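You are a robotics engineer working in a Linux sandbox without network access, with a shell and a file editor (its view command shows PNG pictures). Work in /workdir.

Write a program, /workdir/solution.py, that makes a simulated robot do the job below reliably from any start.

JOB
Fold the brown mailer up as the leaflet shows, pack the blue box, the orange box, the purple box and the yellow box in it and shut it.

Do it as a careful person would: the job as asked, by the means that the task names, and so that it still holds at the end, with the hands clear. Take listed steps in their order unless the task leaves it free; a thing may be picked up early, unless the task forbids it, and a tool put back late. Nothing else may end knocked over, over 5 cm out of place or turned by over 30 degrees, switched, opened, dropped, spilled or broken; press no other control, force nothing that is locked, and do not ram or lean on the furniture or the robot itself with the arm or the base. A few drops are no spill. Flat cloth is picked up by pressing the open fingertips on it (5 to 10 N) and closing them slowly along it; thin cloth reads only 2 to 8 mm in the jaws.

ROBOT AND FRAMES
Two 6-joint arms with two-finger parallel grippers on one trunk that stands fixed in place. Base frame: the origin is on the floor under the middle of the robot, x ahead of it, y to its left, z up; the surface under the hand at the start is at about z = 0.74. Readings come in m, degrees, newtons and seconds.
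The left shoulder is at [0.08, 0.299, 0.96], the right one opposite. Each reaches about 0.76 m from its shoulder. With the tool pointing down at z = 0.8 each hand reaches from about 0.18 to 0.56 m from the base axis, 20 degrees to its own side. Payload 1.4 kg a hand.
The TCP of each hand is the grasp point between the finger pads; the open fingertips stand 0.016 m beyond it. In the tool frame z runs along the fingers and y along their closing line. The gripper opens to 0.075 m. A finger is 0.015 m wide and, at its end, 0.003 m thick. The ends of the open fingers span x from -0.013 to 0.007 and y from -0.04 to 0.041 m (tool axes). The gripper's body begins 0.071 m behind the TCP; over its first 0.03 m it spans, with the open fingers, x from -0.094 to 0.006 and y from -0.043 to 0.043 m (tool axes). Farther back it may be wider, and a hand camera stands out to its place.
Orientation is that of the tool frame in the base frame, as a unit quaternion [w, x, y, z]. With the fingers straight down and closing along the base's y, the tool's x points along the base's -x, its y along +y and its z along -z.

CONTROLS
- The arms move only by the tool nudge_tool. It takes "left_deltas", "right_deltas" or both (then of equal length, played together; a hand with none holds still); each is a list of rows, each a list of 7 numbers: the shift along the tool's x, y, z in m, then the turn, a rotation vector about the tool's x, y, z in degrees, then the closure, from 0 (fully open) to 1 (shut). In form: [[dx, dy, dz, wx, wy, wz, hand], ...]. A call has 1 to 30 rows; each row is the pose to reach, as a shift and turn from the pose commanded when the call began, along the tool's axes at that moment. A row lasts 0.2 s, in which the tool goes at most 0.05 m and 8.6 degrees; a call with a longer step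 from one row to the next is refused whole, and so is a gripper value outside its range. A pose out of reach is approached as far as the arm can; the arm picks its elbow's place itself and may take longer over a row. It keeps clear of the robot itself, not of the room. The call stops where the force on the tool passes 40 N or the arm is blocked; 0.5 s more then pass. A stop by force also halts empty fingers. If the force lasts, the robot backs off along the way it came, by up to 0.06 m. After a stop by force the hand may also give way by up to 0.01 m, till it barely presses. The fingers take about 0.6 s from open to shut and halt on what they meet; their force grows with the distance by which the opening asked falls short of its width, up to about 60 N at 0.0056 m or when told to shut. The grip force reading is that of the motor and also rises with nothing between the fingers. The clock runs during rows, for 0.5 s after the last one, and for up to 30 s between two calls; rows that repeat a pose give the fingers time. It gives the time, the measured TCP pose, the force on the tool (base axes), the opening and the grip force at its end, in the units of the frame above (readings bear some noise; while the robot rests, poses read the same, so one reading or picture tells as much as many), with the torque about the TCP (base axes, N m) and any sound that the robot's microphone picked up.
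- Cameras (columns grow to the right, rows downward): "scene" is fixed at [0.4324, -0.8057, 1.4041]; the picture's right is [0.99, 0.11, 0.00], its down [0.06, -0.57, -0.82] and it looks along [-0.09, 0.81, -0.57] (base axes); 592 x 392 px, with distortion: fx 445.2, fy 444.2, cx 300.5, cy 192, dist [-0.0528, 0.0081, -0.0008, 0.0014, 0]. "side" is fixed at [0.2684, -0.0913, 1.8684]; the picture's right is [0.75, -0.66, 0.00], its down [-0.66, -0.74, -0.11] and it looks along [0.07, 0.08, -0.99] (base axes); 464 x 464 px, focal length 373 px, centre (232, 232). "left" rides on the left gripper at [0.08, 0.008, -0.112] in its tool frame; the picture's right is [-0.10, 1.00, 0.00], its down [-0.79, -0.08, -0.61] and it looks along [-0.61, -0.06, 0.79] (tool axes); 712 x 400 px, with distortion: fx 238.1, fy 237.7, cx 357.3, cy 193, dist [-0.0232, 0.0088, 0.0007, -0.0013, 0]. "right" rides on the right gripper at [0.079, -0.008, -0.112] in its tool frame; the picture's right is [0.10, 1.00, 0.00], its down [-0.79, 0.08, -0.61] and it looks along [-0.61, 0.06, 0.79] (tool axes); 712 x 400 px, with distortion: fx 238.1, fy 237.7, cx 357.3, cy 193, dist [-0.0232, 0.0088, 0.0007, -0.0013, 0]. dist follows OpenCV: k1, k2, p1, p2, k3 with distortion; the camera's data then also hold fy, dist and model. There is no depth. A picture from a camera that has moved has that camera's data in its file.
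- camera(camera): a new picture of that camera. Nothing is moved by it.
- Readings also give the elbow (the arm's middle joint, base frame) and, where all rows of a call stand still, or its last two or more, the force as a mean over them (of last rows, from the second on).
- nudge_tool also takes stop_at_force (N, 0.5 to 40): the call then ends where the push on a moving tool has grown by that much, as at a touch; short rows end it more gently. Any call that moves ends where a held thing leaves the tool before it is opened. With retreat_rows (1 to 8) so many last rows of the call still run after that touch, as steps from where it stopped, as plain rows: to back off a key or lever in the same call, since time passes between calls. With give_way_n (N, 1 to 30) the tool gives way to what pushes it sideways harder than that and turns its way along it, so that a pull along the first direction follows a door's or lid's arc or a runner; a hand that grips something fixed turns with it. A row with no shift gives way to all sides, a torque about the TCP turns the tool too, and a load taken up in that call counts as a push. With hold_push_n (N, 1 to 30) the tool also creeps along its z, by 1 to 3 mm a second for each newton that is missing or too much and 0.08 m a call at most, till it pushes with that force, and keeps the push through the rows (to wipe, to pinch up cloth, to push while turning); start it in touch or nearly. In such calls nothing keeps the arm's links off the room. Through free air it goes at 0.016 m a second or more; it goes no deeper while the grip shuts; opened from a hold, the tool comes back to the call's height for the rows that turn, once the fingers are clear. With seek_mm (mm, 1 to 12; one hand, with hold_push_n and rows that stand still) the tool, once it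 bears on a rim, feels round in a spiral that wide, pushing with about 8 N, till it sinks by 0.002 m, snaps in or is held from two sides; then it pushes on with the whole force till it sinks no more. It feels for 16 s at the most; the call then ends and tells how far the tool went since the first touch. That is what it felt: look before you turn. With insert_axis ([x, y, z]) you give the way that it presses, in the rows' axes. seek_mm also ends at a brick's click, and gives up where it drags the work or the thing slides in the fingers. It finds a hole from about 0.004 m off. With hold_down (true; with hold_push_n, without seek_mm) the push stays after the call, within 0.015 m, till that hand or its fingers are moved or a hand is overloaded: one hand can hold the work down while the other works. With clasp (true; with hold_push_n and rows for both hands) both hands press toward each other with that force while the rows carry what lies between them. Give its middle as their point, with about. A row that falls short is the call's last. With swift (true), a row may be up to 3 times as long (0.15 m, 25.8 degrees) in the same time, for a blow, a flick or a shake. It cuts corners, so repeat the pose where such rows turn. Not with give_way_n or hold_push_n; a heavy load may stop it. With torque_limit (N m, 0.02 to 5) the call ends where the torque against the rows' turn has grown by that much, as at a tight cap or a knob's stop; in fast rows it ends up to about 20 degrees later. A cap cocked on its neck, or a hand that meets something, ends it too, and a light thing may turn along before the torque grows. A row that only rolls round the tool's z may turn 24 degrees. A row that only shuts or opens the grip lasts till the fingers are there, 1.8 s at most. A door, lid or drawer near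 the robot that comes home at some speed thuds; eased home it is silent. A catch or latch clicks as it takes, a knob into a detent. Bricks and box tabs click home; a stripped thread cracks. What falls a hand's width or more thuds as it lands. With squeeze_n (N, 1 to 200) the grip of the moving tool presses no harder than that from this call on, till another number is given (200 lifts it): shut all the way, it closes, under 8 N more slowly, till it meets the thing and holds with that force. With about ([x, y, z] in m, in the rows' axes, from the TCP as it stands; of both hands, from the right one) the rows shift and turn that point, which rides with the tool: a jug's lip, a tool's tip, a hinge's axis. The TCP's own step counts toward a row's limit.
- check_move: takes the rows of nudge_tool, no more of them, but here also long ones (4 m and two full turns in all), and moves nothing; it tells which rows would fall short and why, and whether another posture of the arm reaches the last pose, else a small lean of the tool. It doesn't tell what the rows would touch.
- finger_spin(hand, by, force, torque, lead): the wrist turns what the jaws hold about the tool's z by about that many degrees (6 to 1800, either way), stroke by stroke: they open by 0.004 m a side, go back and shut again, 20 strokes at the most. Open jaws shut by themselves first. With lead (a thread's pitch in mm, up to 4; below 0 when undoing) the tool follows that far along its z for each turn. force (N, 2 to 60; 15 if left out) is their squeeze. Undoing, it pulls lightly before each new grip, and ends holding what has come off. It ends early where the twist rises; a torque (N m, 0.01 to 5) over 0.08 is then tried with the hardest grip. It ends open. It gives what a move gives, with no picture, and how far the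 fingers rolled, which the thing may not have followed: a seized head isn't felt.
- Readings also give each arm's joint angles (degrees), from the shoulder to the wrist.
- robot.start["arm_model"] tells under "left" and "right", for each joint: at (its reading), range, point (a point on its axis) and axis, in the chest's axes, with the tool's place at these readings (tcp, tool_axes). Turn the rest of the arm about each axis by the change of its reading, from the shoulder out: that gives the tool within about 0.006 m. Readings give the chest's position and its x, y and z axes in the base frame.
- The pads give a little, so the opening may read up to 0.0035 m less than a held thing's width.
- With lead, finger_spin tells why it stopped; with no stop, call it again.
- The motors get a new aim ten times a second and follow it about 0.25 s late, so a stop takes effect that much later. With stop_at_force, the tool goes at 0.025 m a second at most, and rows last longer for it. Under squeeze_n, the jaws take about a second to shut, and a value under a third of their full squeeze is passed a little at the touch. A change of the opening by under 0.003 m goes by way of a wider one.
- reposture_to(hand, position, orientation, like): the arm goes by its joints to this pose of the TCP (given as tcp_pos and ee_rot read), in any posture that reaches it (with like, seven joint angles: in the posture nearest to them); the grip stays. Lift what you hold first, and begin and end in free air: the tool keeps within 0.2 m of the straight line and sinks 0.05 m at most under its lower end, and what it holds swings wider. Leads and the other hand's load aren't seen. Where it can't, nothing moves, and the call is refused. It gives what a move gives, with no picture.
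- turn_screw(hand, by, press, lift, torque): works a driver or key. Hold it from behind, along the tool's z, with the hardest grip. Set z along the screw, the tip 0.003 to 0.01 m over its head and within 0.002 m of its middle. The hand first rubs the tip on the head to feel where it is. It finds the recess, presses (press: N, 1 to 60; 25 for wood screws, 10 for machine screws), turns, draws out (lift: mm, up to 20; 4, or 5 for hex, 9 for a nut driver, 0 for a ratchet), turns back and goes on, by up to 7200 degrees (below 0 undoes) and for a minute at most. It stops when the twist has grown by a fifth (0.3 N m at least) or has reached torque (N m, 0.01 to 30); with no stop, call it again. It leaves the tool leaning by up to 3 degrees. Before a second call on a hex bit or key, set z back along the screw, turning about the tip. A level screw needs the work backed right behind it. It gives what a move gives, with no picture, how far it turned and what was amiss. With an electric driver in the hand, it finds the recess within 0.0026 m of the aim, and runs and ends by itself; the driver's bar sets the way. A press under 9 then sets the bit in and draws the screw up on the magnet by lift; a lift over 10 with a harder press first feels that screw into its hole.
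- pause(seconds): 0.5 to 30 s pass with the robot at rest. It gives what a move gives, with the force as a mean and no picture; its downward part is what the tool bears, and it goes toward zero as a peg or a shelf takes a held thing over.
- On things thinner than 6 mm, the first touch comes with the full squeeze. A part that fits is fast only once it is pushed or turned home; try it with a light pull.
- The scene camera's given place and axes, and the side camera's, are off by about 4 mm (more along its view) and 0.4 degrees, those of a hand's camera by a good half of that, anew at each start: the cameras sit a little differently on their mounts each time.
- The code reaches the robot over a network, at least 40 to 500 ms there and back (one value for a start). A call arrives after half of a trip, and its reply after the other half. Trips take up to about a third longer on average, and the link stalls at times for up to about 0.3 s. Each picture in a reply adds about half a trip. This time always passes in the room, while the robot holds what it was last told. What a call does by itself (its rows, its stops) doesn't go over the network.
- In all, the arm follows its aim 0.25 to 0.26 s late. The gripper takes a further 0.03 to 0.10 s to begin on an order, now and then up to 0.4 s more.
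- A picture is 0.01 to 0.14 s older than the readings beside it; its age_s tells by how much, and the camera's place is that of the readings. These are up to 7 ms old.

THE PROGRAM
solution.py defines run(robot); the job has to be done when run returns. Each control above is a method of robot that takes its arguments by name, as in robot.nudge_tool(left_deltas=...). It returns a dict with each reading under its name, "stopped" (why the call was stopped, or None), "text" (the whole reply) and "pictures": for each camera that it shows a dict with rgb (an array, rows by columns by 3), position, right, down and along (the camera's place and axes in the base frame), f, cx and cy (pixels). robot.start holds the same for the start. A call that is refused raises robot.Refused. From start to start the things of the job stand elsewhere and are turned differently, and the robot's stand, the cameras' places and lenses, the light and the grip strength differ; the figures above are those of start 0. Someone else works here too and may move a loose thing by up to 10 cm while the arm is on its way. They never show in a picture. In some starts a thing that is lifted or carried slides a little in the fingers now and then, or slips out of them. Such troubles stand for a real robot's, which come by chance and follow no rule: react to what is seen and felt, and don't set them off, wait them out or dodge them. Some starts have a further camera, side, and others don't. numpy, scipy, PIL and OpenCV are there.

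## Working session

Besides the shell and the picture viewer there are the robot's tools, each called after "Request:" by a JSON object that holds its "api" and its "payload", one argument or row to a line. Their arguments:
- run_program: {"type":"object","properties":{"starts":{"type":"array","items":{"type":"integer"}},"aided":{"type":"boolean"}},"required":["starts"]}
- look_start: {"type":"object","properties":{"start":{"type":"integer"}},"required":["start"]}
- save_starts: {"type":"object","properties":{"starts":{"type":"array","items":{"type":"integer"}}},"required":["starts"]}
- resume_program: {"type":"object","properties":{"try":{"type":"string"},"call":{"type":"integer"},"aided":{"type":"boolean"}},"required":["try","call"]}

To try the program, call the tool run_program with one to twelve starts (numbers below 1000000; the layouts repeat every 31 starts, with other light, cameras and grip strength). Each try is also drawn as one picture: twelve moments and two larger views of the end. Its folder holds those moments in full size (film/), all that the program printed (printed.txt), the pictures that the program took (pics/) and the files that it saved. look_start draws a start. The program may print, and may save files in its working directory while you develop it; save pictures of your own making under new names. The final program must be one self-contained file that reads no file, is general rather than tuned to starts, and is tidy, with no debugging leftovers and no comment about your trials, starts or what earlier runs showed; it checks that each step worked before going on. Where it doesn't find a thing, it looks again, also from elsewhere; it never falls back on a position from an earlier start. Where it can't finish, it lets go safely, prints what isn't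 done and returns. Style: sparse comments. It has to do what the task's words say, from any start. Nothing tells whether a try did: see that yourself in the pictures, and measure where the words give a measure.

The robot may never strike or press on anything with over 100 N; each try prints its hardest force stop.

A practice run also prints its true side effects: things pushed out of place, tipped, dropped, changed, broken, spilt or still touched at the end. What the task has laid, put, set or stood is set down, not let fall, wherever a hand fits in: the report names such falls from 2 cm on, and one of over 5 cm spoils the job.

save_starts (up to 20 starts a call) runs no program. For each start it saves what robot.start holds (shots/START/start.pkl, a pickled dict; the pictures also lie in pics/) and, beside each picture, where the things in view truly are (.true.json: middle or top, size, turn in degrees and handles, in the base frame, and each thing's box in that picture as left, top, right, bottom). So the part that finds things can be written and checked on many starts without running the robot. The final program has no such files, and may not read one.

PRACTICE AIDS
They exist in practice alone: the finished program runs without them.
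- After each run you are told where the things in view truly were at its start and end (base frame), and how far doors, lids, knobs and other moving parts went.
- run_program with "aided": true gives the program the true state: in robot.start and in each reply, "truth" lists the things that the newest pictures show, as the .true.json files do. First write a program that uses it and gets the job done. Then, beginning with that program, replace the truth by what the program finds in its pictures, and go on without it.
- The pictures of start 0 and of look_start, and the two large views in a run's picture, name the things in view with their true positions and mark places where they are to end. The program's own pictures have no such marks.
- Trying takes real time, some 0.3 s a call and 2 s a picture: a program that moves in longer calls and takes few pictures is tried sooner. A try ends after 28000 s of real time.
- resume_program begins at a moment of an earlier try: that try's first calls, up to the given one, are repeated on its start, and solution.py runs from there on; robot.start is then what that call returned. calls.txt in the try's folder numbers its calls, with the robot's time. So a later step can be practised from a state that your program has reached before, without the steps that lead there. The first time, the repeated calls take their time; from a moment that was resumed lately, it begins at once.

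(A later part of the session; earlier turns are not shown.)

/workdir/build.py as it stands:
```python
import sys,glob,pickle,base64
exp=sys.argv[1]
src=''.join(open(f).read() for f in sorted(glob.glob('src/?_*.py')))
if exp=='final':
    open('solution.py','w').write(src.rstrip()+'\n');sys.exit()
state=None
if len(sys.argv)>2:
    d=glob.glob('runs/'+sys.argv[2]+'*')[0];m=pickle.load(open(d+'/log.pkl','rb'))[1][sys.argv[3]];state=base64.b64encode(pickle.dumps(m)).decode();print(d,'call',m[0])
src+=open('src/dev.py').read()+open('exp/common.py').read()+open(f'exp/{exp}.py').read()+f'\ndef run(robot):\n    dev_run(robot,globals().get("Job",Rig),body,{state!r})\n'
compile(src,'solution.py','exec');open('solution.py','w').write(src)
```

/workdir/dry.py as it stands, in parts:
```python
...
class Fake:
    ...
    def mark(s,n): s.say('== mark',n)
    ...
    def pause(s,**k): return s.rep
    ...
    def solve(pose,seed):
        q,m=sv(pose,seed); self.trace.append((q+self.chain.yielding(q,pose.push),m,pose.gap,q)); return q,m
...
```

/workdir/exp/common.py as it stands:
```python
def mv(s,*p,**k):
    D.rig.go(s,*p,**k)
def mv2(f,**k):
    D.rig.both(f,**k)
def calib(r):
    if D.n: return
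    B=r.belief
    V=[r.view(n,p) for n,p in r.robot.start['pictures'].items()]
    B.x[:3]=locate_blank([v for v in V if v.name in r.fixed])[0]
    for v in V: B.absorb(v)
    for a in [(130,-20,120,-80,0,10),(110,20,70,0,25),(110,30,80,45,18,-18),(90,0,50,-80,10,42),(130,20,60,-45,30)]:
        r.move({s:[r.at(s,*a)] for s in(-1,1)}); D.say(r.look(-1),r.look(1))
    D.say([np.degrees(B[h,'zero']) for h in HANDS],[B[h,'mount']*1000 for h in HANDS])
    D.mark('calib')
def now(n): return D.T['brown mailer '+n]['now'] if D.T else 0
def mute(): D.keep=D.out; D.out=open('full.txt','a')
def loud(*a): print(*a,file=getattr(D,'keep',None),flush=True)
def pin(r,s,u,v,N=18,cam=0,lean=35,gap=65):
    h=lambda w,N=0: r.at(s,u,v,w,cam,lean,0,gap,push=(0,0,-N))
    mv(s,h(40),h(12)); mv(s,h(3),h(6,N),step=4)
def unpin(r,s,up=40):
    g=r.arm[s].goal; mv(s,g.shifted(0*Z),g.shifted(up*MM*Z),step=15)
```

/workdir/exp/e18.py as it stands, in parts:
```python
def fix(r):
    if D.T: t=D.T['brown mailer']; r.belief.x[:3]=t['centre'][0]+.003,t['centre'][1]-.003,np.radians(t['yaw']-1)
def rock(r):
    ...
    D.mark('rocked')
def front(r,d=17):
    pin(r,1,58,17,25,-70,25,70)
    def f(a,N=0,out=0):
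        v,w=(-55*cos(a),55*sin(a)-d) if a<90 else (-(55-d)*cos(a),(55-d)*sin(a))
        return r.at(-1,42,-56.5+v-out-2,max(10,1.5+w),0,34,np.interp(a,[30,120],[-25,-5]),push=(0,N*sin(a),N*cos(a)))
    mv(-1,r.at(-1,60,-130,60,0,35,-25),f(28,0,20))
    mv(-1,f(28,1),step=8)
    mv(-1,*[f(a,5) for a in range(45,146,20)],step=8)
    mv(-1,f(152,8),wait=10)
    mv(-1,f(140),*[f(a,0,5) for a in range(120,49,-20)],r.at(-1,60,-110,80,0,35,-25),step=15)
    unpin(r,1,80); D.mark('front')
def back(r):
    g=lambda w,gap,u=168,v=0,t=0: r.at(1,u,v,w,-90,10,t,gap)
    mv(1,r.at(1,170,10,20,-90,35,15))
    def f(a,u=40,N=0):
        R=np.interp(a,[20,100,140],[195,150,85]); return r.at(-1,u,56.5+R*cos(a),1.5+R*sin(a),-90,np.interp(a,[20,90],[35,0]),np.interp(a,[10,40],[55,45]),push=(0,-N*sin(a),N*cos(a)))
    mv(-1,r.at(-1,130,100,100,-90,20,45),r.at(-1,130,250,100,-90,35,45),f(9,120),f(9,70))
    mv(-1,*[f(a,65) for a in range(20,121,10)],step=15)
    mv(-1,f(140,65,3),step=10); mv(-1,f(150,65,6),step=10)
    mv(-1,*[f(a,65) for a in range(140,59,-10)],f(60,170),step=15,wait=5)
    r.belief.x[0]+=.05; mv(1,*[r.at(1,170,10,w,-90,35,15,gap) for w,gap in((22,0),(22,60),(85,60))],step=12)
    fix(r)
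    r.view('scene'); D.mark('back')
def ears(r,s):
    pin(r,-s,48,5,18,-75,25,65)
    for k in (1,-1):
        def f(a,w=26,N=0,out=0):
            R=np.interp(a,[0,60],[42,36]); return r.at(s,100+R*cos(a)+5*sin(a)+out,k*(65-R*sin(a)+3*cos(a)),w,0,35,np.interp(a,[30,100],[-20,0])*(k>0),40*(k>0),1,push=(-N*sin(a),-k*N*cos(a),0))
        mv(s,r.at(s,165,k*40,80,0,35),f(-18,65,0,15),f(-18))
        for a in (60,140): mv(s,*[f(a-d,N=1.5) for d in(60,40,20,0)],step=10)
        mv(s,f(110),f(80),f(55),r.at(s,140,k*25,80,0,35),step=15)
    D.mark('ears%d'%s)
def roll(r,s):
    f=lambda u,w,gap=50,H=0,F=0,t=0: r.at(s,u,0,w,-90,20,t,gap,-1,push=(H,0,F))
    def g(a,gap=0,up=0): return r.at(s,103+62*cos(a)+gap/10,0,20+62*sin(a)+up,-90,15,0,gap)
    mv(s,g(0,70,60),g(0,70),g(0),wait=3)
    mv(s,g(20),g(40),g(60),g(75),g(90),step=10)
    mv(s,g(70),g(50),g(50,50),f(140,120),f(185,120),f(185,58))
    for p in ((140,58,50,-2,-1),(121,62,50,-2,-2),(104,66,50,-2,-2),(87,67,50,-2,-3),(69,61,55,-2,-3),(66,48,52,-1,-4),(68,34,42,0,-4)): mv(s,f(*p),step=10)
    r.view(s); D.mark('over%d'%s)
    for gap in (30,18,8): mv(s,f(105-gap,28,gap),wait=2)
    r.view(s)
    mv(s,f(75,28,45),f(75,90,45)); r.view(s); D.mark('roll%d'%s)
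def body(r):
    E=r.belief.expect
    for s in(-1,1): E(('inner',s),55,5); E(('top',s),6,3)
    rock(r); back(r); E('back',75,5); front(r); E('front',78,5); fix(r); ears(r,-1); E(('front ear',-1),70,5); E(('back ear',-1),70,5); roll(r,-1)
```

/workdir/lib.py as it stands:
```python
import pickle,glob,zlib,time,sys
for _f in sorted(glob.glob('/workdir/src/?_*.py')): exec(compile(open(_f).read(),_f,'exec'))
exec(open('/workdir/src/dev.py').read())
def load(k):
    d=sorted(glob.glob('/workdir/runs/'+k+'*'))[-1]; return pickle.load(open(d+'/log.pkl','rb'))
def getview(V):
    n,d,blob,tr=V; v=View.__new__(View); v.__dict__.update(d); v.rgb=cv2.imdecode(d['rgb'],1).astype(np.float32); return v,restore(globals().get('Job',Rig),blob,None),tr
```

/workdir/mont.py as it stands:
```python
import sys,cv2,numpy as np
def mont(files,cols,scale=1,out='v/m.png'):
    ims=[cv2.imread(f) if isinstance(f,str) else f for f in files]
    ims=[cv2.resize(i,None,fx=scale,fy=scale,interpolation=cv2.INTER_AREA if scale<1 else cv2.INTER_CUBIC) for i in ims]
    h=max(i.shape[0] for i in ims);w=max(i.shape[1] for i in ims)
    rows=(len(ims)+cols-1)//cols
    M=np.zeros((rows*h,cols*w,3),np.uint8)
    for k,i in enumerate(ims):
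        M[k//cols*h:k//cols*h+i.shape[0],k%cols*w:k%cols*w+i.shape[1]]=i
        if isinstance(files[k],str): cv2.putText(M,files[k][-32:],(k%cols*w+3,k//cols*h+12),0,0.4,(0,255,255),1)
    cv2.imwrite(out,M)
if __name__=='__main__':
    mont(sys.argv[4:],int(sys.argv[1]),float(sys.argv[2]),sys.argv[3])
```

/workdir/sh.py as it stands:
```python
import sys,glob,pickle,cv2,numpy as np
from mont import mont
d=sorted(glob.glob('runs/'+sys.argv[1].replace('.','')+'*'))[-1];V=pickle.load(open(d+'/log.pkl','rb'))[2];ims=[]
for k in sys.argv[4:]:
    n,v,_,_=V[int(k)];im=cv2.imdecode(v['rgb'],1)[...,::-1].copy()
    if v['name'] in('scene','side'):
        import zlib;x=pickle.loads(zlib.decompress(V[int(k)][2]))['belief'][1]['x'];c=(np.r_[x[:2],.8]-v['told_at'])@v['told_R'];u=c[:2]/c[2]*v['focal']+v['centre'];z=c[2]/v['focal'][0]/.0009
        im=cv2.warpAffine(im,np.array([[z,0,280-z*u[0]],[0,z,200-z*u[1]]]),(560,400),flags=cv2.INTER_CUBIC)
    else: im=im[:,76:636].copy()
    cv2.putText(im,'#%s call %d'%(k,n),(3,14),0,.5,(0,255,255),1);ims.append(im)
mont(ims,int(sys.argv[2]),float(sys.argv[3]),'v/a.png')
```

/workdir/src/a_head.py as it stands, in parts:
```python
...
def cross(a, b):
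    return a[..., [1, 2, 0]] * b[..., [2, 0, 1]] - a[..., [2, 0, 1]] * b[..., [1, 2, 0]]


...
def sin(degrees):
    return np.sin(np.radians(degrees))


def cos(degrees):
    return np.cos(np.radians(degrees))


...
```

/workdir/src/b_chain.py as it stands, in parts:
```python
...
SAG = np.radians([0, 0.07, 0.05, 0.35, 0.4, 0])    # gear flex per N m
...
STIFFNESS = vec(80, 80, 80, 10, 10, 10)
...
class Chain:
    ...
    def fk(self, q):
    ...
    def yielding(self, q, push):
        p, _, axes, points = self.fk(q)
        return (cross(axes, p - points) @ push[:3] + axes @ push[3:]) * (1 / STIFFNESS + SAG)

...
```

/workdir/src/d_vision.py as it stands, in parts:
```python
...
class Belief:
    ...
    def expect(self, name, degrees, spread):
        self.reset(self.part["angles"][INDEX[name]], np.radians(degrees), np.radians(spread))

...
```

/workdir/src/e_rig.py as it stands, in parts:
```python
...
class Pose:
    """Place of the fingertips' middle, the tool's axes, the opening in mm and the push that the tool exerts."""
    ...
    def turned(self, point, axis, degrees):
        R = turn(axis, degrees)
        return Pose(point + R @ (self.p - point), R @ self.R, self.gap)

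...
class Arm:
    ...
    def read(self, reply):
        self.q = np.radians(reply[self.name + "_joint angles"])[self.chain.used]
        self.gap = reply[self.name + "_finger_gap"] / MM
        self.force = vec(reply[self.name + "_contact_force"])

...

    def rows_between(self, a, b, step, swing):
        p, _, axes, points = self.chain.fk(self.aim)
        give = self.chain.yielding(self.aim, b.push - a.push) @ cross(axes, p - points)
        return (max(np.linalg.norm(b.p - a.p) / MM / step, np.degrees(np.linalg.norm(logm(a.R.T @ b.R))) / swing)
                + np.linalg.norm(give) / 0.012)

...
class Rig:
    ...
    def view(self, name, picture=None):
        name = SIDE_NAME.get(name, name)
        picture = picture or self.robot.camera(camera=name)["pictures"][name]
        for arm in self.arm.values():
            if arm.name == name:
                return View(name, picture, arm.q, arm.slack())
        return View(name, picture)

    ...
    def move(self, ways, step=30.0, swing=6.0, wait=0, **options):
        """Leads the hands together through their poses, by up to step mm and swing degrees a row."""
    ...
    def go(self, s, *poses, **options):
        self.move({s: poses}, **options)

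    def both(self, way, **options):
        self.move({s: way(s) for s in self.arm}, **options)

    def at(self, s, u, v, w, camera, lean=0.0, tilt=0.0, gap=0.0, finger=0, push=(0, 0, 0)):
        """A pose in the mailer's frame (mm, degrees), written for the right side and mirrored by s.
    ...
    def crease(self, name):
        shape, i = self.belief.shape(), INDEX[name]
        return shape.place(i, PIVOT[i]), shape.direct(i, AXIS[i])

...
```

View /workdir/v/a.png

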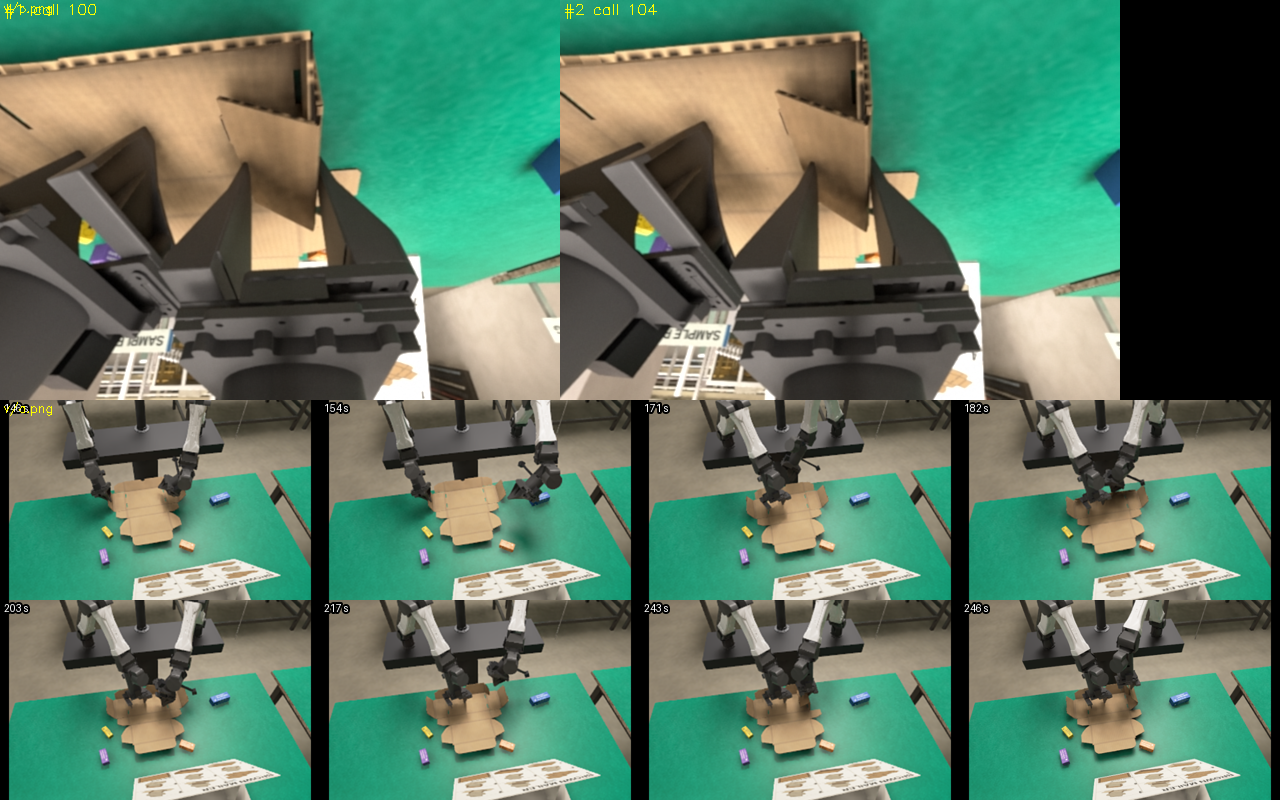

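```bash
cd /workdir; python3 - <<'E'
s=open('src/e_rig.py').read()
s=s.replace('''    def both(self''','''    def trace(self, s, poses, limit, step=10.0):
        """Follows poses under load, adding to each push what the lag at the last one showed missing."""
        arm, extra = self.arm[s], np.zeros(6)
        for pose in poses:
            self.go(s, Pose(pose.p, pose.R, pose.gap, pose.push + extra), step=step)
            extra[:3] += 0.7 * np.linalg.solve(arm.compliance() + 0.002 * np.eye(3), pose.p - arm.pose().p)
            extra *= min(1, limit / (np.linalg.norm(extra) + 1e-9))

    def both(self''')
s=s.replace('''    def rows_between(self, a, b, step, swing):
        p, _, axes, points = self.chain.fk(self.aim)
        give = self.chain.yielding(self.aim, b.push - a.push) @ cross(axes, p - points)
''','''    def compliance(self):
        p, _, axes, points = self.chain.fk(self.aim)
        J = cross(axes, p - points)
        return J.T * (1 / STIFFNESS + SAG) @ J

    def rows_between(self, a, b, step, swing):
        give = self.compliance() @ (b.push - a.push)[:3]
''')
open('src/e_rig.py','w').write(s)
s=open('exp/e18.py').read()
a=s.index('def back'); b=s.index('def ears')
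s=s[:a]+'''def back(r):
    H=r.at(1,170,10,20,-90,35,15); p,ax=r.crease('front')
    def f(a,u=48,N=0):
        R=np.interp(a,[30,100,140],[165,140,78]); return r.at(-1,u,56.5+R*cos(a),1.5+R*sin(a),-90,np.interp(a,[20,60],[20,0]),55,push=(0,-N*sin(a),N*cos(a)))
    r.move({1:[H.turned(p,ax,-15)],-1:[r.at(-1,180,100,100,-90,20,45)]})
    mv(-1,f(20,170),f(20))
    r.move({1:[H.turned(p,ax,-8),H],-1:[f(35),f(50)]},step=15)
    mv(-1,*[f(a,N=1.5) for a in range(60,121,10)],step=15)
    r.trace(-1,[f(135,N=3),f(145,N=5),f(150,N=6)],3); r.robot.pause(seconds=5)
    mv(-1,*[f(a) for a in range(140,59,-10)],f(55,170),step=15,wait=5)
    r.belief.x[0]+=.05; mv(1,*[r.at(1,170,10,w,-90,35,15,gap) for w,gap in((22,0),(22,60),(85,60))],step=12)
    fix(r); D.mark('back')
'''+s[b:]
s=s.replace("def front(r,d=17)","def front(r,d=13)").replace("    mv(-1,*[f(a,5) for a in range(45,146,20)],step=8)\n    mv(-1,f(152,8),wait=10)","    r.trace(-1,[f(a,5) for a in (50,70,90,110,130,145,148)],8); r.robot.pause(seconds=5)")
s=s.replace("(69,61,55,-2,-3),(66,48,52,-1,-4),(68,34,42,0,-4)): mv(s,f(*p),step=10)","(69,61,55,-2,-3),(66,48,55,-1,-4),(68,34,55,0,-4),(72,28,45,0,-4)): mv(s,f(*p),step=10)")
open('exp/e18.py','w').write(s.replace("rock(r); back(r);","r.belief.x[0]-=.003; back(r);"))
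E
python3 dry.py e18 .387 -.039 -90 | grep -v ==; python3 build.py e18 032 rocked
```

```text
12 pin:20 Rh:L 11
23 unpin:22 Rh:L 12
48 calls
runs/032_start16 call 62
```

Request:
{"api": "resume_program", "payload": {
  "try": "032_start16",
  "call": 62,
  "aided": true
}}

```text
start 16: the program ran to its end; ended at 260 s after 53 calls; force stops 0; side effects: sm box is still touched; picture: runs/033_start16/film.png
truly, at the start (base frame, m): brown mailer middle [0.4, -0.049, 0.741], turned -89.0 degrees; blue box middle [0.457, 0.328, 0.757], turned 102.0 degrees; brown mailer inside top [0.404, -0.049, 0.743], turned -89.0 degrees; orange box middle [0.673, 0.11, 0.754], turned -122.0 degrees; purple box middle [0.667, -0.241, 0.754], turned -167.0 degrees; yellow box middle [0.552, -0.227, 0.751], turned 33.0 degrees; brown mailer right front ear middle [0.32, -0.175, 0.741], turned to -0.0 degrees (shut 90.0, open 0.0); brown mailer right outer wall middle [0.402, -0.18, 0.741], turned to 0.0 degrees (shut 90.0, open 0.0); brown mailer right wall top middle [0.403, -0.211, 0.741], turned to 0.0 degrees (shut 90.0, open 0.0); brown mailer front wall middle [0.316, -0.05, 0.741], turned to -0.0 degrees (shut 90.0, open 0.0); brown mailer right inner wall middle [0.403, -0.241, 0.741], turned to 0.0 degrees (shut 90.0, open 0.0); brown mailer right back ear middle [0.485, -0.172, 0.741], turned to 0.0 degrees (shut 90.0, open 0.0); brown mailer back wall middle [0.484, -0.047, 0.741], turned to -0.0 degrees (shut 90.0, open 0.0); brown mailer left front ear middle [0.315, 0.074, 0.741], turned to -0.0 degrees (shut 90.0, open 0.0); brown mailer left outer wall middle [0.398, 0.082, 0.741], turned to -0.0 degrees (shut 90.0, open 0.0); brown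 mailer right lid wing middle [0.57, -0.158, 0.741], turned to 0.0 degrees (shut 90.0, open 0.0)
truly, at the end (base frame, m): brown mailer middle [0.418, -0.03, 0.741], turned -88.0 degrees; blue box middle [0.457, 0.328, 0.757], turned 102.0 degrees; brown mailer inside top [0.422, -0.03, 0.743], turned -88.0 degrees; orange box middle [0.673, 0.11, 0.754], turned -122.0 degrees; purple box middle [0.667, -0.241, 0.754], turned -167.0 degrees; yellow box middle [0.552, -0.227, 0.751], turned 33.0 degrees; brown mailer left inner wall middle [0.414, 0.093, 0.813], turned to 65.3 degrees (shut 90.0, open 0.0); brown mailer left wall top middle [0.413, 0.108, 0.789], turned to 7.7 degrees (shut 90.0, open 0.0); brown mailer front wall middle [0.351, -0.032, 0.767], turned to 66.8 degrees (shut 90.0, open 0.0); brown mailer left front ear middle [0.37, 0.075, 0.775], turned to 75.6 degrees (shut 90.0, open 0.0); brown mailer back wall middle [0.485, -0.028, 0.767], turned to 67.4 degrees (shut 90.0, open 0.0); brown mailer left outer wall middle [0.414, 0.09, 0.764], turned to 53.6 degrees (shut 90.0, open 0.0); brown mailer right outer wall middle [0.422, -0.161, 0.742], turned to 0.9 degrees (shut 90.0, open 0.0); brown mailer left back ear middle [0.459, 0.077, 0.775], turned to 77.6 degrees (shut 90.0, open 0.0); brown mailer right front ear middle [0.355, -0.157, 0.766], turned to 0.5 degrees (shut 90.0, open 0.0); brown mailer right back ear middle [0.49, -0.152, 0.765], turned to -3.3 degrees (shut 90.0, open 0.0)
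truly, parts that move: brown mailer right front ear turns from 90 (shut) to 0 (open) degrees: -0 at the start, -0 to 0.6 on the way, 0.5 at the end; brown mailer right outer wall turns from 90 (shut) to 0 (open) degrees: 0 at the start, -2.3 to 3.8 on the way, 0.9 at the end; brown mailer right wall top turns from 90 (shut) to 0 (open) degrees: 0 at the start, 0 to 7.8 on the way, 3.9 at the end; brown mailer front wall turns from 90 (shut) to 0 (open) degrees: -0 at the start, -0 to 115.6 on the way, 66.8 at the end; brown mailer right inner wall turns from 90 (shut) to 0 (open) degrees: 0 at the start, 0 to 84.4 on the way, 58 at the end; brown mailer right back ear turns from 90 (shut) to 0 (open) degrees: 0 at the start, -16.1 to 0.3 on the way, -3.3 at the end; brown mailer back wall turns from 90 (shut) to 0 (open) degrees: -0 at the start, -0 to 143.5 on the way, 67.4 at the end; brown mailer left front ear turns from 90 (shut) to 0 (open) degrees: -0 at the start, -0 to 147.8 on the way, 75.6 at the end
```

```bash
cd /workdir; ./lg 0 170; python3 sh.py 0 2 1 0 1
```

```text
63 L(-180 99 101.0)e(0 -1 1)F(1 0 0)g0 R(170 1 37.0)e(0 -1 0)F(1 -1 6)g2 M(-5 -8 17 y1) tilt15 li50 lt8 ri75
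64 L(-59 219 62.4)e(-11 8 4)F(-4 -6 3)g0 M(-4 -5 17 y0) tilt15 B16
65 L(-50 163 116.1)e(-2 5 -6)F(1 6 -2)g0 R(163 4 19.5)e(-7 -6 0)F(-1 -3 0)g2 M(-8 -20 34 y4) tilt13 B40 L8 ro4 rt6
66 L(-47 4 99.2)e(1 2 3)F(0 3 2)g0 M(-12 -23 2 y5) B108 BL116 F33 ri71 ro0 rt2
67 L(-50 -9 58.4)e(-2 -5 -4)F(0 3 2)g0 B133 BL137 L5
68 L(-48 -8 48.9)e(0 0 3)F(0 2 5)g0 B138 BL142 lbe-3 rbe-3
69 L(-47 -10 46.3)e(1 1 6)F(-1 3 9)g0 B140 BL146 lbe-7 rbe-7
71 L(-170 146 131.3)e(0 0 2)F(1 -9 1)g0 M(-14 -16 2 y3) tilt1 B83 BL84 lbe-3 rbe-3 ri69
72 L(-171 146 131.4)e(-1 0 2)F(0 -4 -1)g0 
73 R(169 9 83.2)e(-1 -1 -2)F(0 0 -2)g60 M(-10 -16 1 y2) ri58 rt4
== mark back 73 real 52
74 R(57 14 13.9)e(-1 -3 2)F(0 -1 2)g70 M(-3 -3 1 y1) B76 BL76 L0
75 R(56 12 3.2)e(-2 -5 -3)F(-2 3 23)g70 
76 L(-42 -127 15.8)e(0 0 1)F(-3 -1 2)g0 
77 L(-37 -103 21.0)e(5 4 7)F(-2 -3 2)g0 
78 L(-39 -81 39.0)e(3 12 8)F(1 -3 -4)g0 F64
79 L(-39 -75 44.1)e(3 2 4)F(-1 -6 -2)g0 F73
80 L(-40 -59 46.7)e(2 0 3)F(0 -7 -1)g0 F91
81 L(-40 -43 43.0)e(2 1 2)F(-1 -8 3)g0 F113
82 L(-39 -44 35.4)e(3 -13 2)F(-3 -8 6)g0 F116
83 L(-38 -49 25.4)e(4 -25 0)F(0 -7 6)g0 
84 L(-38 -49 24.5)e(4 -26 1)F(-1 -12 11)g0 
86 L(-61 -110 79.8)e(-1 0 0)F(2 3 -1)g0 F68
87 R(58 16 82.8)e(0 -1 -3)F(0 0 -2)g70 
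== mark front 87 real 100
88 R(44 4 11.7)e(-4 -1 0)F(0 0 2)g65 
89 R(43 2 4.2)e(-5 -3 -2)F(-2 4 15)g65 
90 L(-139 80 27.3)e(0 0 1)F(0 0 1)g40 
91 L(-120 35 29.7)e(2 0 4)F(-5 -5 5)g40 B83 BL83 lbe70
92 L(-73 44 30.3)e(2 5 4)F(-3 -5 1)g40 B70 BL70 lbe151
93 L(-140 25 79.7)e(0 0 0)F(0 -4 -1)g0 lbe78
94 L(-139 -85 25.6)e(0 -4 0)F(-1 0 2)g0 
95 L(-119 -33 29.7)e(3 2 4)F(-3 -3 2)g0 F86 lfe69
96 L(-73 -45 25.1)e(3 -5 -1)F(-1 1 1)g0 F62 lfe148
97 L(-140 -25 77.8)e(0 0 -2)F(1 -1 -2)g0 lfe76
== mark ears-1 97 real 132
98 L(-167 3 35.0)e(-2 3 15)F(-3 -5 7)g2 li83
99 L(-130 4 87.6)e(-27 4 6)F(-6 0 3)g2 li29 lo60
100 L(-184 -1 60.2)e(1 -1 2)F(1 0 2)g50 li47 lo27
101 L(-136 -1 61.0)e(4 -1 3)F(-3 -3 0)g50 li85 lo38 lt14
102 L(-119 -1 62.1)e(2 -1 0)F(-4 -4 2)g50 li92 lo53 lt16
103 L(-102 -1 65.7)e(2 -1 0)F(-4 -3 2)g50 li90 lo64
104 L(-84 -2 63.7)e(3 -2 -3)F(-4 -3 2)g50 lbe82 lfe80 lo71
105 L(-66 -2 58.2)e(3 -2 -3)F(-5 -3 1)g55 lbe85 lfe84 lo80
106 L(-57 -3 53.5)e(9 -3 5)F(-1 -1 6)g55 lbe89 lfe100 li92 lo88 lt14
107 L(-49 -1 46.1)e(19 -1 12)F(-1 -4 8)g56 F67 lbe116 lfe112 lo98
108 L(-51 -2 45.4)e(21 -2 17)F(0 -3 11)g49 lbe113 lfe110 li101 lt6
   pic#0 left 
== mark over-1 109 real 160
110 L(-56 -2 44.0)e(19 -2 16)F(-6 -5 5)g45 B68 lbe109 lfe108 li110 lt-0
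111 L(-60 -1 44.0)e(27 -1 16)F(0 -1 7)g42 lbe106 lfe106 lo96 lt2
112 L(-72 -2 43.5)e(25 -2 15)F(0 0 6)g33 lbe90 lfe90 li116 lo90 lt9
   pic#1 left 
114 L(-74 -1 89.1)e(1 -1 -1)F(-1 1 -1)g45 lbe78 lfe76 li66 lo54
   pic#2 left 
== mark roll-1 115 real 171
== mark end 115 real 171
```

View /workdir/v/a.png

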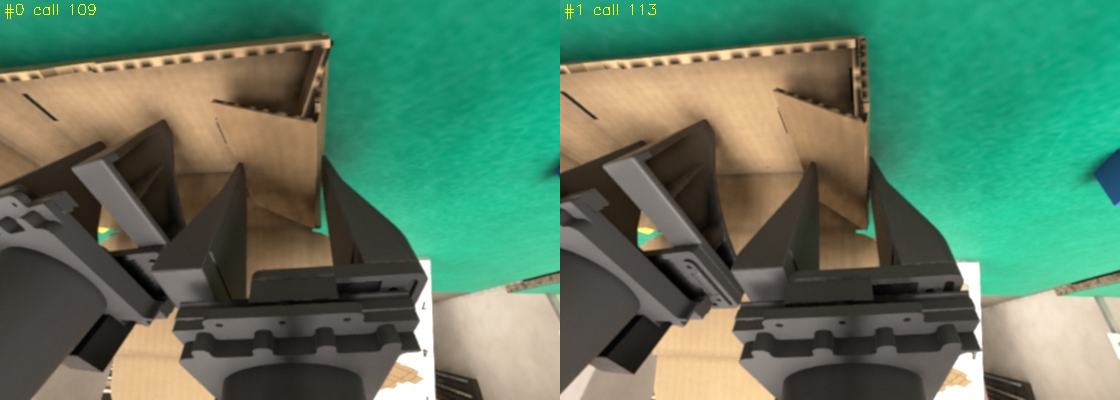

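```bash
cd /workdir; cat > exp/e19.py <<'E'
def body(r,d=13):
    E=r.belief.expect
    for s in(-1,1): E(('inner',s),55,5); E(('top',s),6,3)
    E('back',75,5)
    def st(*a): loud(*a,' '.join('%s%.1f'%(k,D.A.get(k,-99)) for k in('F','B','lfe','rfe','lo')) if D.T else '')
    mute()
    pin(r,1,85,26,25,0,30,36)
    def f(a,N=0,out=0):
        v,w=(-55*cos(a),55*sin(a)-d) if a<90 else (-(55-d)*cos(a),(55-d)*sin(a))
        return r.at(-1,35,-56.5+v-out-2,max(10,1.5+w),0,34,np.interp(a,[30,120],[-20,-5]),push=(0,N*sin(a),N*cos(a)))
    def rest():
        mv(-1,f(140),*[f(a,0,8) for a in range(120,59,-20)],step=15); st(' rest')
        for t in(5,25): r.robot.pause(seconds=t); st('  +',t)
    mv(-1,r.at(-1,60,-130,60,0,35,-25),f(28,0,20)); mv(-1,f(28,1),step=8)
    mv(-1,*[f(a,6) for a in (50,70,90,110,130,140)],step=10); st('bent'); rest()
    mv(-1,*[f(a,6) for a in (70,90,110,130,140)],step=10); st('bent')
    for k in range(2): r.robot.pause(seconds=30); st('held')
    rest(); D.mark('held')
    mv(-1,*[f(a,6) for a in (90,110,130,140)],step=10); D.out=D.keep
    for a,N in((150,12),(155,18),(160,24),(165,30)): mv(-1,f(a,N),step=4)
    mute(); rest(); D.out=D.keep; D.mark('forced')
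E
python3 dry.py e19 .42 -.034 -88 | grep -v ==; python3 build.py e19 033 back
```

```text
1 pin:20 Rh:rw 11 Ra:T 4
2 pin:20 Rh:rw 9 Ra:T 2 Ra:L 14
14 calls
runs/033_start16 call 73
```

Request:
{"api": "resume_program", "payload": {
  "try": "033_start16",
  "call": 73,
  "aided": true
}}

```text
start 16: the program ran to its end; ended at 366 s after 22 calls; force stops 0; side effects: sm box is still touched; sm box front is still touched; picture: runs/034_start16/film.png
truly, at the start (base frame, m): brown mailer middle [0.4, -0.049, 0.741], turned -89.0 degrees; blue box middle [0.457, 0.328, 0.757], turned 102.0 degrees; brown mailer inside top [0.404, -0.049, 0.743], turned -89.0 degrees; orange box middle [0.673, 0.11, 0.754], turned -122.0 degrees; purple box middle [0.667, -0.241, 0.754], turned -167.0 degrees; yellow box middle [0.552, -0.227, 0.751], turned 33.0 degrees; brown mailer right front ear middle [0.32, -0.175, 0.741], turned to -0.0 degrees (shut 90.0, open 0.0); brown mailer right outer wall middle [0.402, -0.18, 0.741], turned to 0.0 degrees (shut 90.0, open 0.0); brown mailer right wall top middle [0.403, -0.211, 0.741], turned to 0.0 degrees (shut 90.0, open 0.0); brown mailer front wall middle [0.316, -0.05, 0.741], turned to -0.0 degrees (shut 90.0, open 0.0); brown mailer right inner wall middle [0.403, -0.241, 0.741], turned to 0.0 degrees (shut 90.0, open 0.0); brown mailer right back ear middle [0.485, -0.172, 0.741], turned to 0.0 degrees (shut 90.0, open 0.0); brown mailer back wall middle [0.484, -0.047, 0.741], turned to -0.0 degrees (shut 90.0, open 0.0); brown mailer left front ear middle [0.315, 0.074, 0.741], turned to -0.0 degrees (shut 90.0, open 0.0); brown mailer left outer wall middle [0.398, 0.082, 0.741],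 turned to -0.0 degrees (shut 90.0, open 0.0); brown mailer right lid wing middle [0.57, -0.158, 0.741], turned to 0.0 degrees (shut 90.0, open 0.0)
truly, at the end (base frame, m): brown mailer middle [0.419, -0.027, 0.741], turned -88.0 degrees; blue box middle [0.457, 0.328, 0.757], turned 102.0 degrees; brown mailer inside top [0.423, -0.027, 0.743], turned -88.0 degrees; orange box middle [0.673, 0.11, 0.754], turned -122.0 degrees; purple box middle [0.667, -0.241, 0.754], turned -167.0 degrees; yellow box middle [0.552, -0.227, 0.751], turned 33.0 degrees; brown mailer right outer wall middle [0.423, -0.158, 0.742], turned to 0.1 degrees (shut 90.0, open 0.0); brown mailer right back ear middle [0.485, -0.149, 0.767], turned to -3.2 degrees (shut 90.0, open 0.0); brown mailer front wall middle [0.343, -0.03, 0.76], turned to 44.1 degrees (shut 90.0, open 0.0); brown mailer right wall top middle [0.424, -0.189, 0.742], turned to 3.9 degrees (shut 90.0, open 0.0); brown mailer right inner wall middle [0.425, -0.205, 0.766], turned to 57.7 degrees (shut 90.0, open 0.0); brown mailer left front ear middle [0.339, 0.095, 0.759], turned to -1.1 degrees (shut 90.0, open 0.0); brown mailer back wall middle [0.48, -0.025, 0.769], turned to 80.6 degrees (shut 90.0, open 0.0); brown mailer right front ear middle [0.347, -0.154, 0.759], turned to -1.1 degrees (shut 90.0, open 0.0); brown mailer right lid wing middle [0.497, -0.136, 0.851], turned to 0.0 degrees (shut 90.0, open 0.0); brown mailer lid middle [0.492, -0.024, 0.85], turned to 0.7 degrees (shut 90.0, open 0.0)
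truly, parts that move: brown mailer right front ear turns from 90 (shut) to 0 (open) degrees: -0 at the start, -3.9 to 0.6 on the way, -1.1 at the end; brown mailer right outer wall turns from 90 (shut) to 0 (open) degrees: 0 at the start, -1.1 to 3.8 on the way, 0.1 at the end; brown mailer right wall top turns from 90 (shut) to 0 (open) degrees: 0 at the start, 0 to 6.3 on the way, 3.9 at the end; brown mailer front wall turns from 90 (shut) to 0 (open) degrees: -0 at the start, -0 to 136.8 on the way, 44.1 at the end; brown mailer right inner wall turns from 90 (shut) to 0 (open) degrees: 0 at the start, 0 to 82.5 on the way, 57.7 at the end; brown mailer right back ear turns from 90 (shut) to 0 (open) degrees: 0 at the start, -16.1 to 0.3 on the way, -3.2 at the end; brown mailer back wall turns from 90 (shut) to 0 (open) degrees: -0 at the start, -0 to 143.5 on the way, 80.6 at the end; brown mailer left front ear turns from 90 (shut) to 0 (open) degrees: -0 at the start, -3.9 to 0.1 on the way, -1.1 at the end
```

```bash
cd /workdir; ./lg 0 170
```

```text
bent F136.8 B80.7 lfe-3.9 rfe-3.9 lo-0.0
 rest F71.5 B80.7 lfe-1.2 rfe-1.2 lo-99.0
  + 5 F71.5 B80.7 lfe-1.2 rfe-1.2 lo-99.0
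  + 25 F71.4 B80.7 lfe-1.2 rfe-1.2 lo-99.0
bent F71.5 B80.6 lfe-1.2 rfe-1.2 lo0.0
held F71.4 B80.6 lfe-1.2 rfe-1.2 lo-0.0
held F71.4 B80.6 lfe-1.1 rfe-1.1 lo-0.0
 rest F45.1 B80.6 lfe-1.1 rfe-1.1 lo-99.0
  + 5 F44.7 B80.6 lfe-1.1 rfe-1.1 lo-99.0
  + 25 F44.2 B80.6 lfe-1.1 rfe-1.1 lo-99.0
89 L(-55 -5 6.4)e(-20 17 -16)F(-1 -1 2)g0 
90 L(-56 -4 6.2)e(-21 16 -13)F(-2 -6 11)g0 
91 L(-55 -4 8.1)e(-20 16 -8)F(-2 -8 20)g0 
92 L(-55 -5 4.9)e(-20 13 -7)F(-3 -6 30)g0 
 rest F45.0 B80.6 lfe-1.1 rfe-1.1 lo0.0
  + 5 F44.4 B80.6 lfe-1.1 rfe-1.1 lo-99.0
  + 25 F44.1 B80.6 lfe-1.1 rfe-1.1 lo-99.0
== mark forced 95 real 189
== mark end 95 real 189
```

```bash
cd /workdir; python3 - <<'E'
s=open('exp/e19.py').read()
s=s.replace("st('bent'); rest()\n    mv(-1,*[f(a,6) for a in (70,90,110,130,140)],step=10); st('bent')","st('bent')")
s=s.replace("    mv(-1,*[f(a,6) for a in (90,110,130,140)],step=10); D.out","    mv(-1,r.at(-1,35,-90,36,0,34,-10),r.at(-1,35,-58,38,0,34,-10),f(110,3),f(130,6),f(140,6),step=8); D.out").replace("for t in(5,25)","for t in(10,)")
open('exp/e19.py','w').write(s)
E
python3 build.py e19 033 back
```

```text
runs/033_start16 call 73
```

Request:
{"api": "resume_program", "payload": {
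  "try": "033_start16",
  "call": 73,
  "aided": true
}}

```text
start 16: the program ran to its end; ended at 285 s after 16 calls; force stops 0; side effects: sm box is still touched; picture: runs/035_start16/film.png
truly, at the start (base frame, m): brown mailer middle [0.4, -0.049, 0.741], turned -89.0 degrees; blue box middle [0.457, 0.328, 0.757], turned 102.0 degrees; brown mailer inside top [0.404, -0.049, 0.743], turned -89.0 degrees; orange box middle [0.673, 0.11, 0.754], turned -122.0 degrees; purple box middle [0.667, -0.241, 0.754], turned -167.0 degrees; yellow box middle [0.552, -0.227, 0.751], turned 33.0 degrees; brown mailer right front ear middle [0.32, -0.175, 0.741], turned to -0.0 degrees (shut 90.0, open 0.0); brown mailer right outer wall middle [0.402, -0.18, 0.741], turned to 0.0 degrees (shut 90.0, open 0.0); brown mailer right wall top middle [0.403, -0.211, 0.741], turned to 0.0 degrees (shut 90.0, open 0.0); brown mailer front wall middle [0.316, -0.05, 0.741], turned to -0.0 degrees (shut 90.0, open 0.0); brown mailer right inner wall middle [0.403, -0.241, 0.741], turned to 0.0 degrees (shut 90.0, open 0.0); brown mailer right back ear middle [0.485, -0.172, 0.741], turned to 0.0 degrees (shut 90.0, open 0.0); brown mailer back wall middle [0.484, -0.047, 0.741], turned to -0.0 degrees (shut 90.0, open 0.0); brown mailer left front ear middle [0.315, 0.074, 0.741], turned to -0.0 degrees (shut 90.0, open 0.0); brown mailer left outer wall middle [0.398, 0.082, 0.741], turned to -0.0 degrees (shut 90.0, open 0.0); brown mailer right lid wing middle [0.57, -0.158, 0.741], turned to 0.0 degrees (shut 90.0, open 0.0)
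truly, at the end (base frame, m): brown mailer middle [0.42, -0.027, 0.741], turned -89.0 degrees; blue box middle [0.457, 0.328, 0.757], turned 102.0 degrees; brown mailer inside top [0.424, -0.027, 0.743], turned -89.0 degrees; orange box middle [0.673, 0.11, 0.754], turned -122.0 degrees; purple box middle [0.667, -0.241, 0.754], turned -167.0 degrees; yellow box middle [0.552, -0.227, 0.751], turned 33.0 degrees; brown mailer right outer wall middle [0.424, -0.158, 0.742], turned to 0.1 degrees (shut 90.0, open 0.0); brown mailer right back ear middle [0.486, -0.15, 0.767], turned to -3.3 degrees (shut 90.0, open 0.0); brown mailer front wall middle [0.366, -0.028, 0.769], turned to 94.4 degrees (shut 90.0, open 0.0); brown mailer right wall top middle [0.425, -0.189, 0.742], turned to 3.9 degrees (shut 90.0, open 0.0); brown mailer left front ear middle [0.346, 0.09, 0.769], turned to -42.4 degrees (shut 90.0, open 0.0); brown mailer right inner wall middle [0.425, -0.205, 0.766], turned to 57.8 degrees (shut 90.0, open 0.0); brown mailer right front ear middle [0.352, -0.147, 0.769], turned to -42.4 degrees (shut 90.0, open 0.0); brown mailer back wall middle [0.481, -0.025, 0.769], turned to 80.6 degrees (shut 90.0, open 0.0); brown mailer right lid wing middle [0.497, -0.137, 0.851], turned to 0.0 degrees (shut 90.0, open 0.0); brown mailer lid middle [0.494, -0.025, 0.85], turned to 0.7 degrees (shut 90.0, open 0.0)
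truly, parts that move: brown mailer right front ear turns from 90 (shut) to 0 (open) degrees: -0 at the start, -78.9 to 0.6 on the way, -42.4 at the end; brown mailer right outer wall turns from 90 (shut) to 0 (open) degrees: 0 at the start, 0 to 1 on the way, 0.1 at the end; brown mailer right wall top turns from 90 (shut) to 0 (open) degrees: 0 at the start, 0 to 4 on the way, 3.9 at the end; brown mailer front wall turns from 90 (shut) to 0 (open) degrees: -0 at the start, -0 to 161.6 on the way, 94.4 at the end; brown mailer right inner wall turns from 90 (shut) to 0 (open) degrees: 0 at the start, 0 to 58.1 on the way, 57.8 at the end; brown mailer right back ear turns from 90 (shut) to 0 (open) degrees: 0 at the start, -3.4 to 0 on the way, -3.3 at the end; brown mailer back wall turns from 90 (shut) to 0 (open) degrees: -0 at the start, -0 to 80.7 on the way, 80.6 at the end; brown mailer left front ear turns from 90 (shut) to 0 (open) degrees: -0 at the start, -78.9 to 0.1 on the way, -42.4 at the end
```

```bash
cd /workdir; ./lg 0 170
```

```text
bent F136.8 B80.7 lfe-3.9 rfe-3.9 lo-0.0
held F138.5 B80.7 lfe-7.7 rfe-7.7 lo0.0
held F139.0 B80.6 lfe-8.9 rfe-8.9 lo0.0
 rest F82.8 B80.6 lfe-1.1 rfe-1.1 lo-99.0
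  + 10 F82.8 B80.6 lfe-1.1 rfe-1.1 lo-99.0
84 L(-35 -25 27.9)e(0 -3 5)F(-5 -11 15)g0 F144 lfe-18 rfe-18
85 L(-35 -23 26.1)e(0 -2 7)F(-2 -11 20)g0 F150 lfe-36 rfe-36
86 L(-35 -19 20.4)e(0 1 5)F(0 -9 25)g0 F161 lfe-78 rfe-78
87 L(-35 -19 17.5)e(0 -1 5)F(-2 -10 33)g0 
 rest F94.4 B80.6 lfe-42.4 rfe-42.4 lo-99.0
  + 10 F94.4 B80.6 lfe-42.4 rfe-42.4 lo-99.0
== mark forced 89 real 143
== mark end 89 real 143
```

```bash
cd /workdir; cat > exp/e20.py <<'E'
def ears(r,s):
    for k in (1,-1):
        def f(a,w=26,N=0,out=0):
            R=np.interp(a,[0,60],[42,36]); return r.at(s,100+R*cos(a)+5*sin(a)+out,k*(62-R*sin(a)+3*cos(a)),w,0,35,np.interp(a,[30,100],[-20,0])*(k>0),40*(k>0),1,push=(-N*sin(a),-k*N*cos(a),0))
        mv(s,r.at(s,165,k*40,80,0,35),f(-20,65,0,15),f(-20))
        mv(s,f(0),*[f(a,N=1.5) for a in range(20,131,22)],step=10); r.robot.pause(seconds=8)
        mv(s,f(110),f(80),f(55),r.at(s,140,k*25,80,0,35),step=15)
        r.belief.expect(('front ear' if k<0 else 'back ear',s),80,5)
def nudge(r,s):
    f=lambda v,u=80,w=100: r.at(s,u,v,w,-90,-5,50)
    mv(s,f(40,165),f(95,165),f(95)); mv(s,f(52),step=10); mv(s,f(85),f(85,165),r.at(s,165,-60,90,0,35),r.at(s,85,-85,80,0,35))
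    f=lambda v,w=38,N=0: r.at(s,85,v,w,0,35,-10,push=(0,N,0))
    mv(s,f(-85),f(-60,N=1.5),step=10); mv(s,f(-80),f(-80,85))
def roll(r,s):
    f=lambda u,w,gap=50,H=0,F=0,t=0: r.at(s,u,0,w,-90,20,t,gap,-1,push=(H,0,F))
    def g(a,gap=0,up=0,N=0): return r.at(s,103+62*cos(a)+gap/10,0,22+62*sin(a)+up,-90,15,0,gap,push=(-N*sin(a),0,N*cos(a)))
    mv(s,g(0,70,60),g(0,70)); mv(s,g(0),wait=2)
    mv(s,*[g(a,N=3.5) for a in(20,40,60,75)],step=10)
    mv(s,g(60),g(42),g(42,50),f(140,120),f(180,120),f(180,60))
    mv(s,f(140,60,50,-2,-1),f(121,63,50,-2,-2),f(104,67,50,-2,-2),f(87,69,55,-2,-2),step=10); D.mark('top%d'%s)
    for p in ((72,64,60,-2,-3),(69,54,60,-1,-3),(71,44,60,0,-3),(76,36,50,1,-3),(82,30,40,2,-3)): mv(s,f(*p),step=8)
    r.view(s); D.mark('over%d'%s)
    for gap in (25,16,8): mv(s,f(106-gap,27,gap),wait=2)
    r.view(s)
    mv(s,f(80,28,40),f(80,90,40)); r.view(s); D.mark('roll%d'%s)
def body(r):
    r.belief.expect('front',80,5)
    mv(-1,r.at(-1,60,-110,85,0,35)); unpin(r,1,90); mv(1,r.at(1,48,0,90,-75,25,0,65)); pin(r,1,48,5,18,-75,25,65)
    ears(r,-1); nudge(r,-1); D.mark('nudged'); roll(r,-1)
E
sed -i 's/^    r.belief.expect(.front.,80,5)/&; r.belief.expect("back",78,5)/' exp/e20.py
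python3 dry.py e20 .42 -.034 -88 | grep -v ==; python3 build.py e20 035 held
```

```text
30 calls
runs/035_start16 call 82
```

Request:
{"api": "resume_program", "payload": {
  "try": "035_start16",
  "call": 82,
  "aided": true
}}

```text
start 16: the program ran to its end; ended at 355 s after 35 calls; force stops 0; side effects: sm box is still touched; picture: runs/036_start16/film.png
truly, at the start (base frame, m): brown mailer middle [0.4, -0.049, 0.741], turned -89.0 degrees; blue box middle [0.457, 0.328, 0.757], turned 102.0 degrees; brown mailer inside top [0.404, -0.049, 0.743], turned -89.0 degrees; orange box middle [0.673, 0.11, 0.754], turned -122.0 degrees; purple box middle [0.667, -0.241, 0.754], turned -167.0 degrees; yellow box middle [0.552, -0.227, 0.751], turned 33.0 degrees; brown mailer right front ear middle [0.32, -0.175, 0.741], turned to -0.0 degrees (shut 90.0, open 0.0); brown mailer right outer wall middle [0.402, -0.18, 0.741], turned to 0.0 degrees (shut 90.0, open 0.0); brown mailer right wall top middle [0.403, -0.211, 0.741], turned to 0.0 degrees (shut 90.0, open 0.0); brown mailer front wall middle [0.316, -0.05, 0.741], turned to -0.0 degrees (shut 90.0, open 0.0); brown mailer right inner wall middle [0.403, -0.241, 0.741], turned to 0.0 degrees (shut 90.0, open 0.0); brown mailer right back ear middle [0.485, -0.172, 0.741], turned to 0.0 degrees (shut 90.0, open 0.0); brown mailer back wall middle [0.484, -0.047, 0.741], turned to -0.0 degrees (shut 90.0, open 0.0); brown mailer left front ear middle [0.315, 0.074, 0.741], turned to -0.0 degrees (shut 90.0, open 0.0); brown mailer left outer wall middle [0.398, 0.082, 0.741], turned to -0.0 degrees (shut 90.0, open 0.0); brown mailer right lid wing middle [0.57, -0.158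, 0.741], turned to 0.0 degrees (shut 90.0, open 0.0)
truly, at the end (base frame, m): brown mailer middle [0.422, -0.029, 0.741], turned -90.0 degrees; blue box middle [0.457, 0.328, 0.757], turned 102.0 degrees; brown mailer inside top [0.426, -0.029, 0.743], turned -90.0 degrees; orange box middle [0.673, 0.11, 0.754], turned -122.0 degrees; purple box middle [0.667, -0.241, 0.754], turned -167.0 degrees; yellow box middle [0.552, -0.227, 0.751], turned 33.0 degrees; brown mailer left inner wall middle [0.423, 0.094, 0.81], turned to 68.3 degrees (shut 90.0, open 0.0); brown mailer left wall top middle [0.423, 0.11, 0.787], turned to 13.4 degrees (shut 90.0, open 0.0); brown mailer front wall middle [0.361, -0.029, 0.768], turned to 80.4 degrees (shut 90.0, open 0.0); brown mailer left front ear middle [0.386, 0.074, 0.771], turned to 82.5 degrees (shut 90.0, open 0.0); brown mailer right outer wall middle [0.422, -0.16, 0.742], turned to 0.1 degrees (shut 90.0, open 0.0); brown mailer back wall middle [0.486, -0.03, 0.768], turned to 75.4 degrees (shut 90.0, open 0.0); brown mailer left outer wall middle [0.423, 0.092, 0.763], turned to 50.7 degrees (shut 90.0, open 0.0); brown mailer left back ear middle [0.462, 0.074, 0.773], turned to 82.7 degrees (shut 90.0, open 0.0); brown mailer right front ear middle [0.36, -0.154, 0.767], turned to -1.0 degrees (shut 90.0, open 0.0); brown mailer right back ear middle [0.486, -0.154, 0.766], turned to -3.3 degrees (shut 90.0, open 0.0)
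truly, parts that move: brown mailer right front ear turns from 90 (shut) to 0 (open) degrees: -0 at the start, -8.9 to 0.6 on the way, -1 at the end; brown mailer right outer wall turns from 90 (shut) to 0 (open) degrees: 0 at the start, 0 to 1 on the way, 0.1 at the end; brown mailer right wall top turns from 90 (shut) to 0 (open) degrees: 0 at the start, 0 to 4 on the way, 3.9 at the end; brown mailer front wall turns from 90 (shut) to 0 (open) degrees: -0 at the start, -0 to 139 on the way, 80.4 at the end; brown mailer right inner wall turns from 90 (shut) to 0 (open) degrees: 0 at the start, 0 to 58.1 on the way, 57.7 at the end; brown mailer right back ear turns from 90 (shut) to 0 (open) degrees: 0 at the start, -3.4 to 0 on the way, -3.3 at the end; brown mailer back wall turns from 90 (shut) to 0 (open) degrees: -0 at the start, -0 to 81.1 on the way, 75.4 at the end; brown mailer left front ear turns from 90 (shut) to 0 (open) degrees: -0 at the start, -8.9 to 142.1 on the way, 82.5 at the end
```

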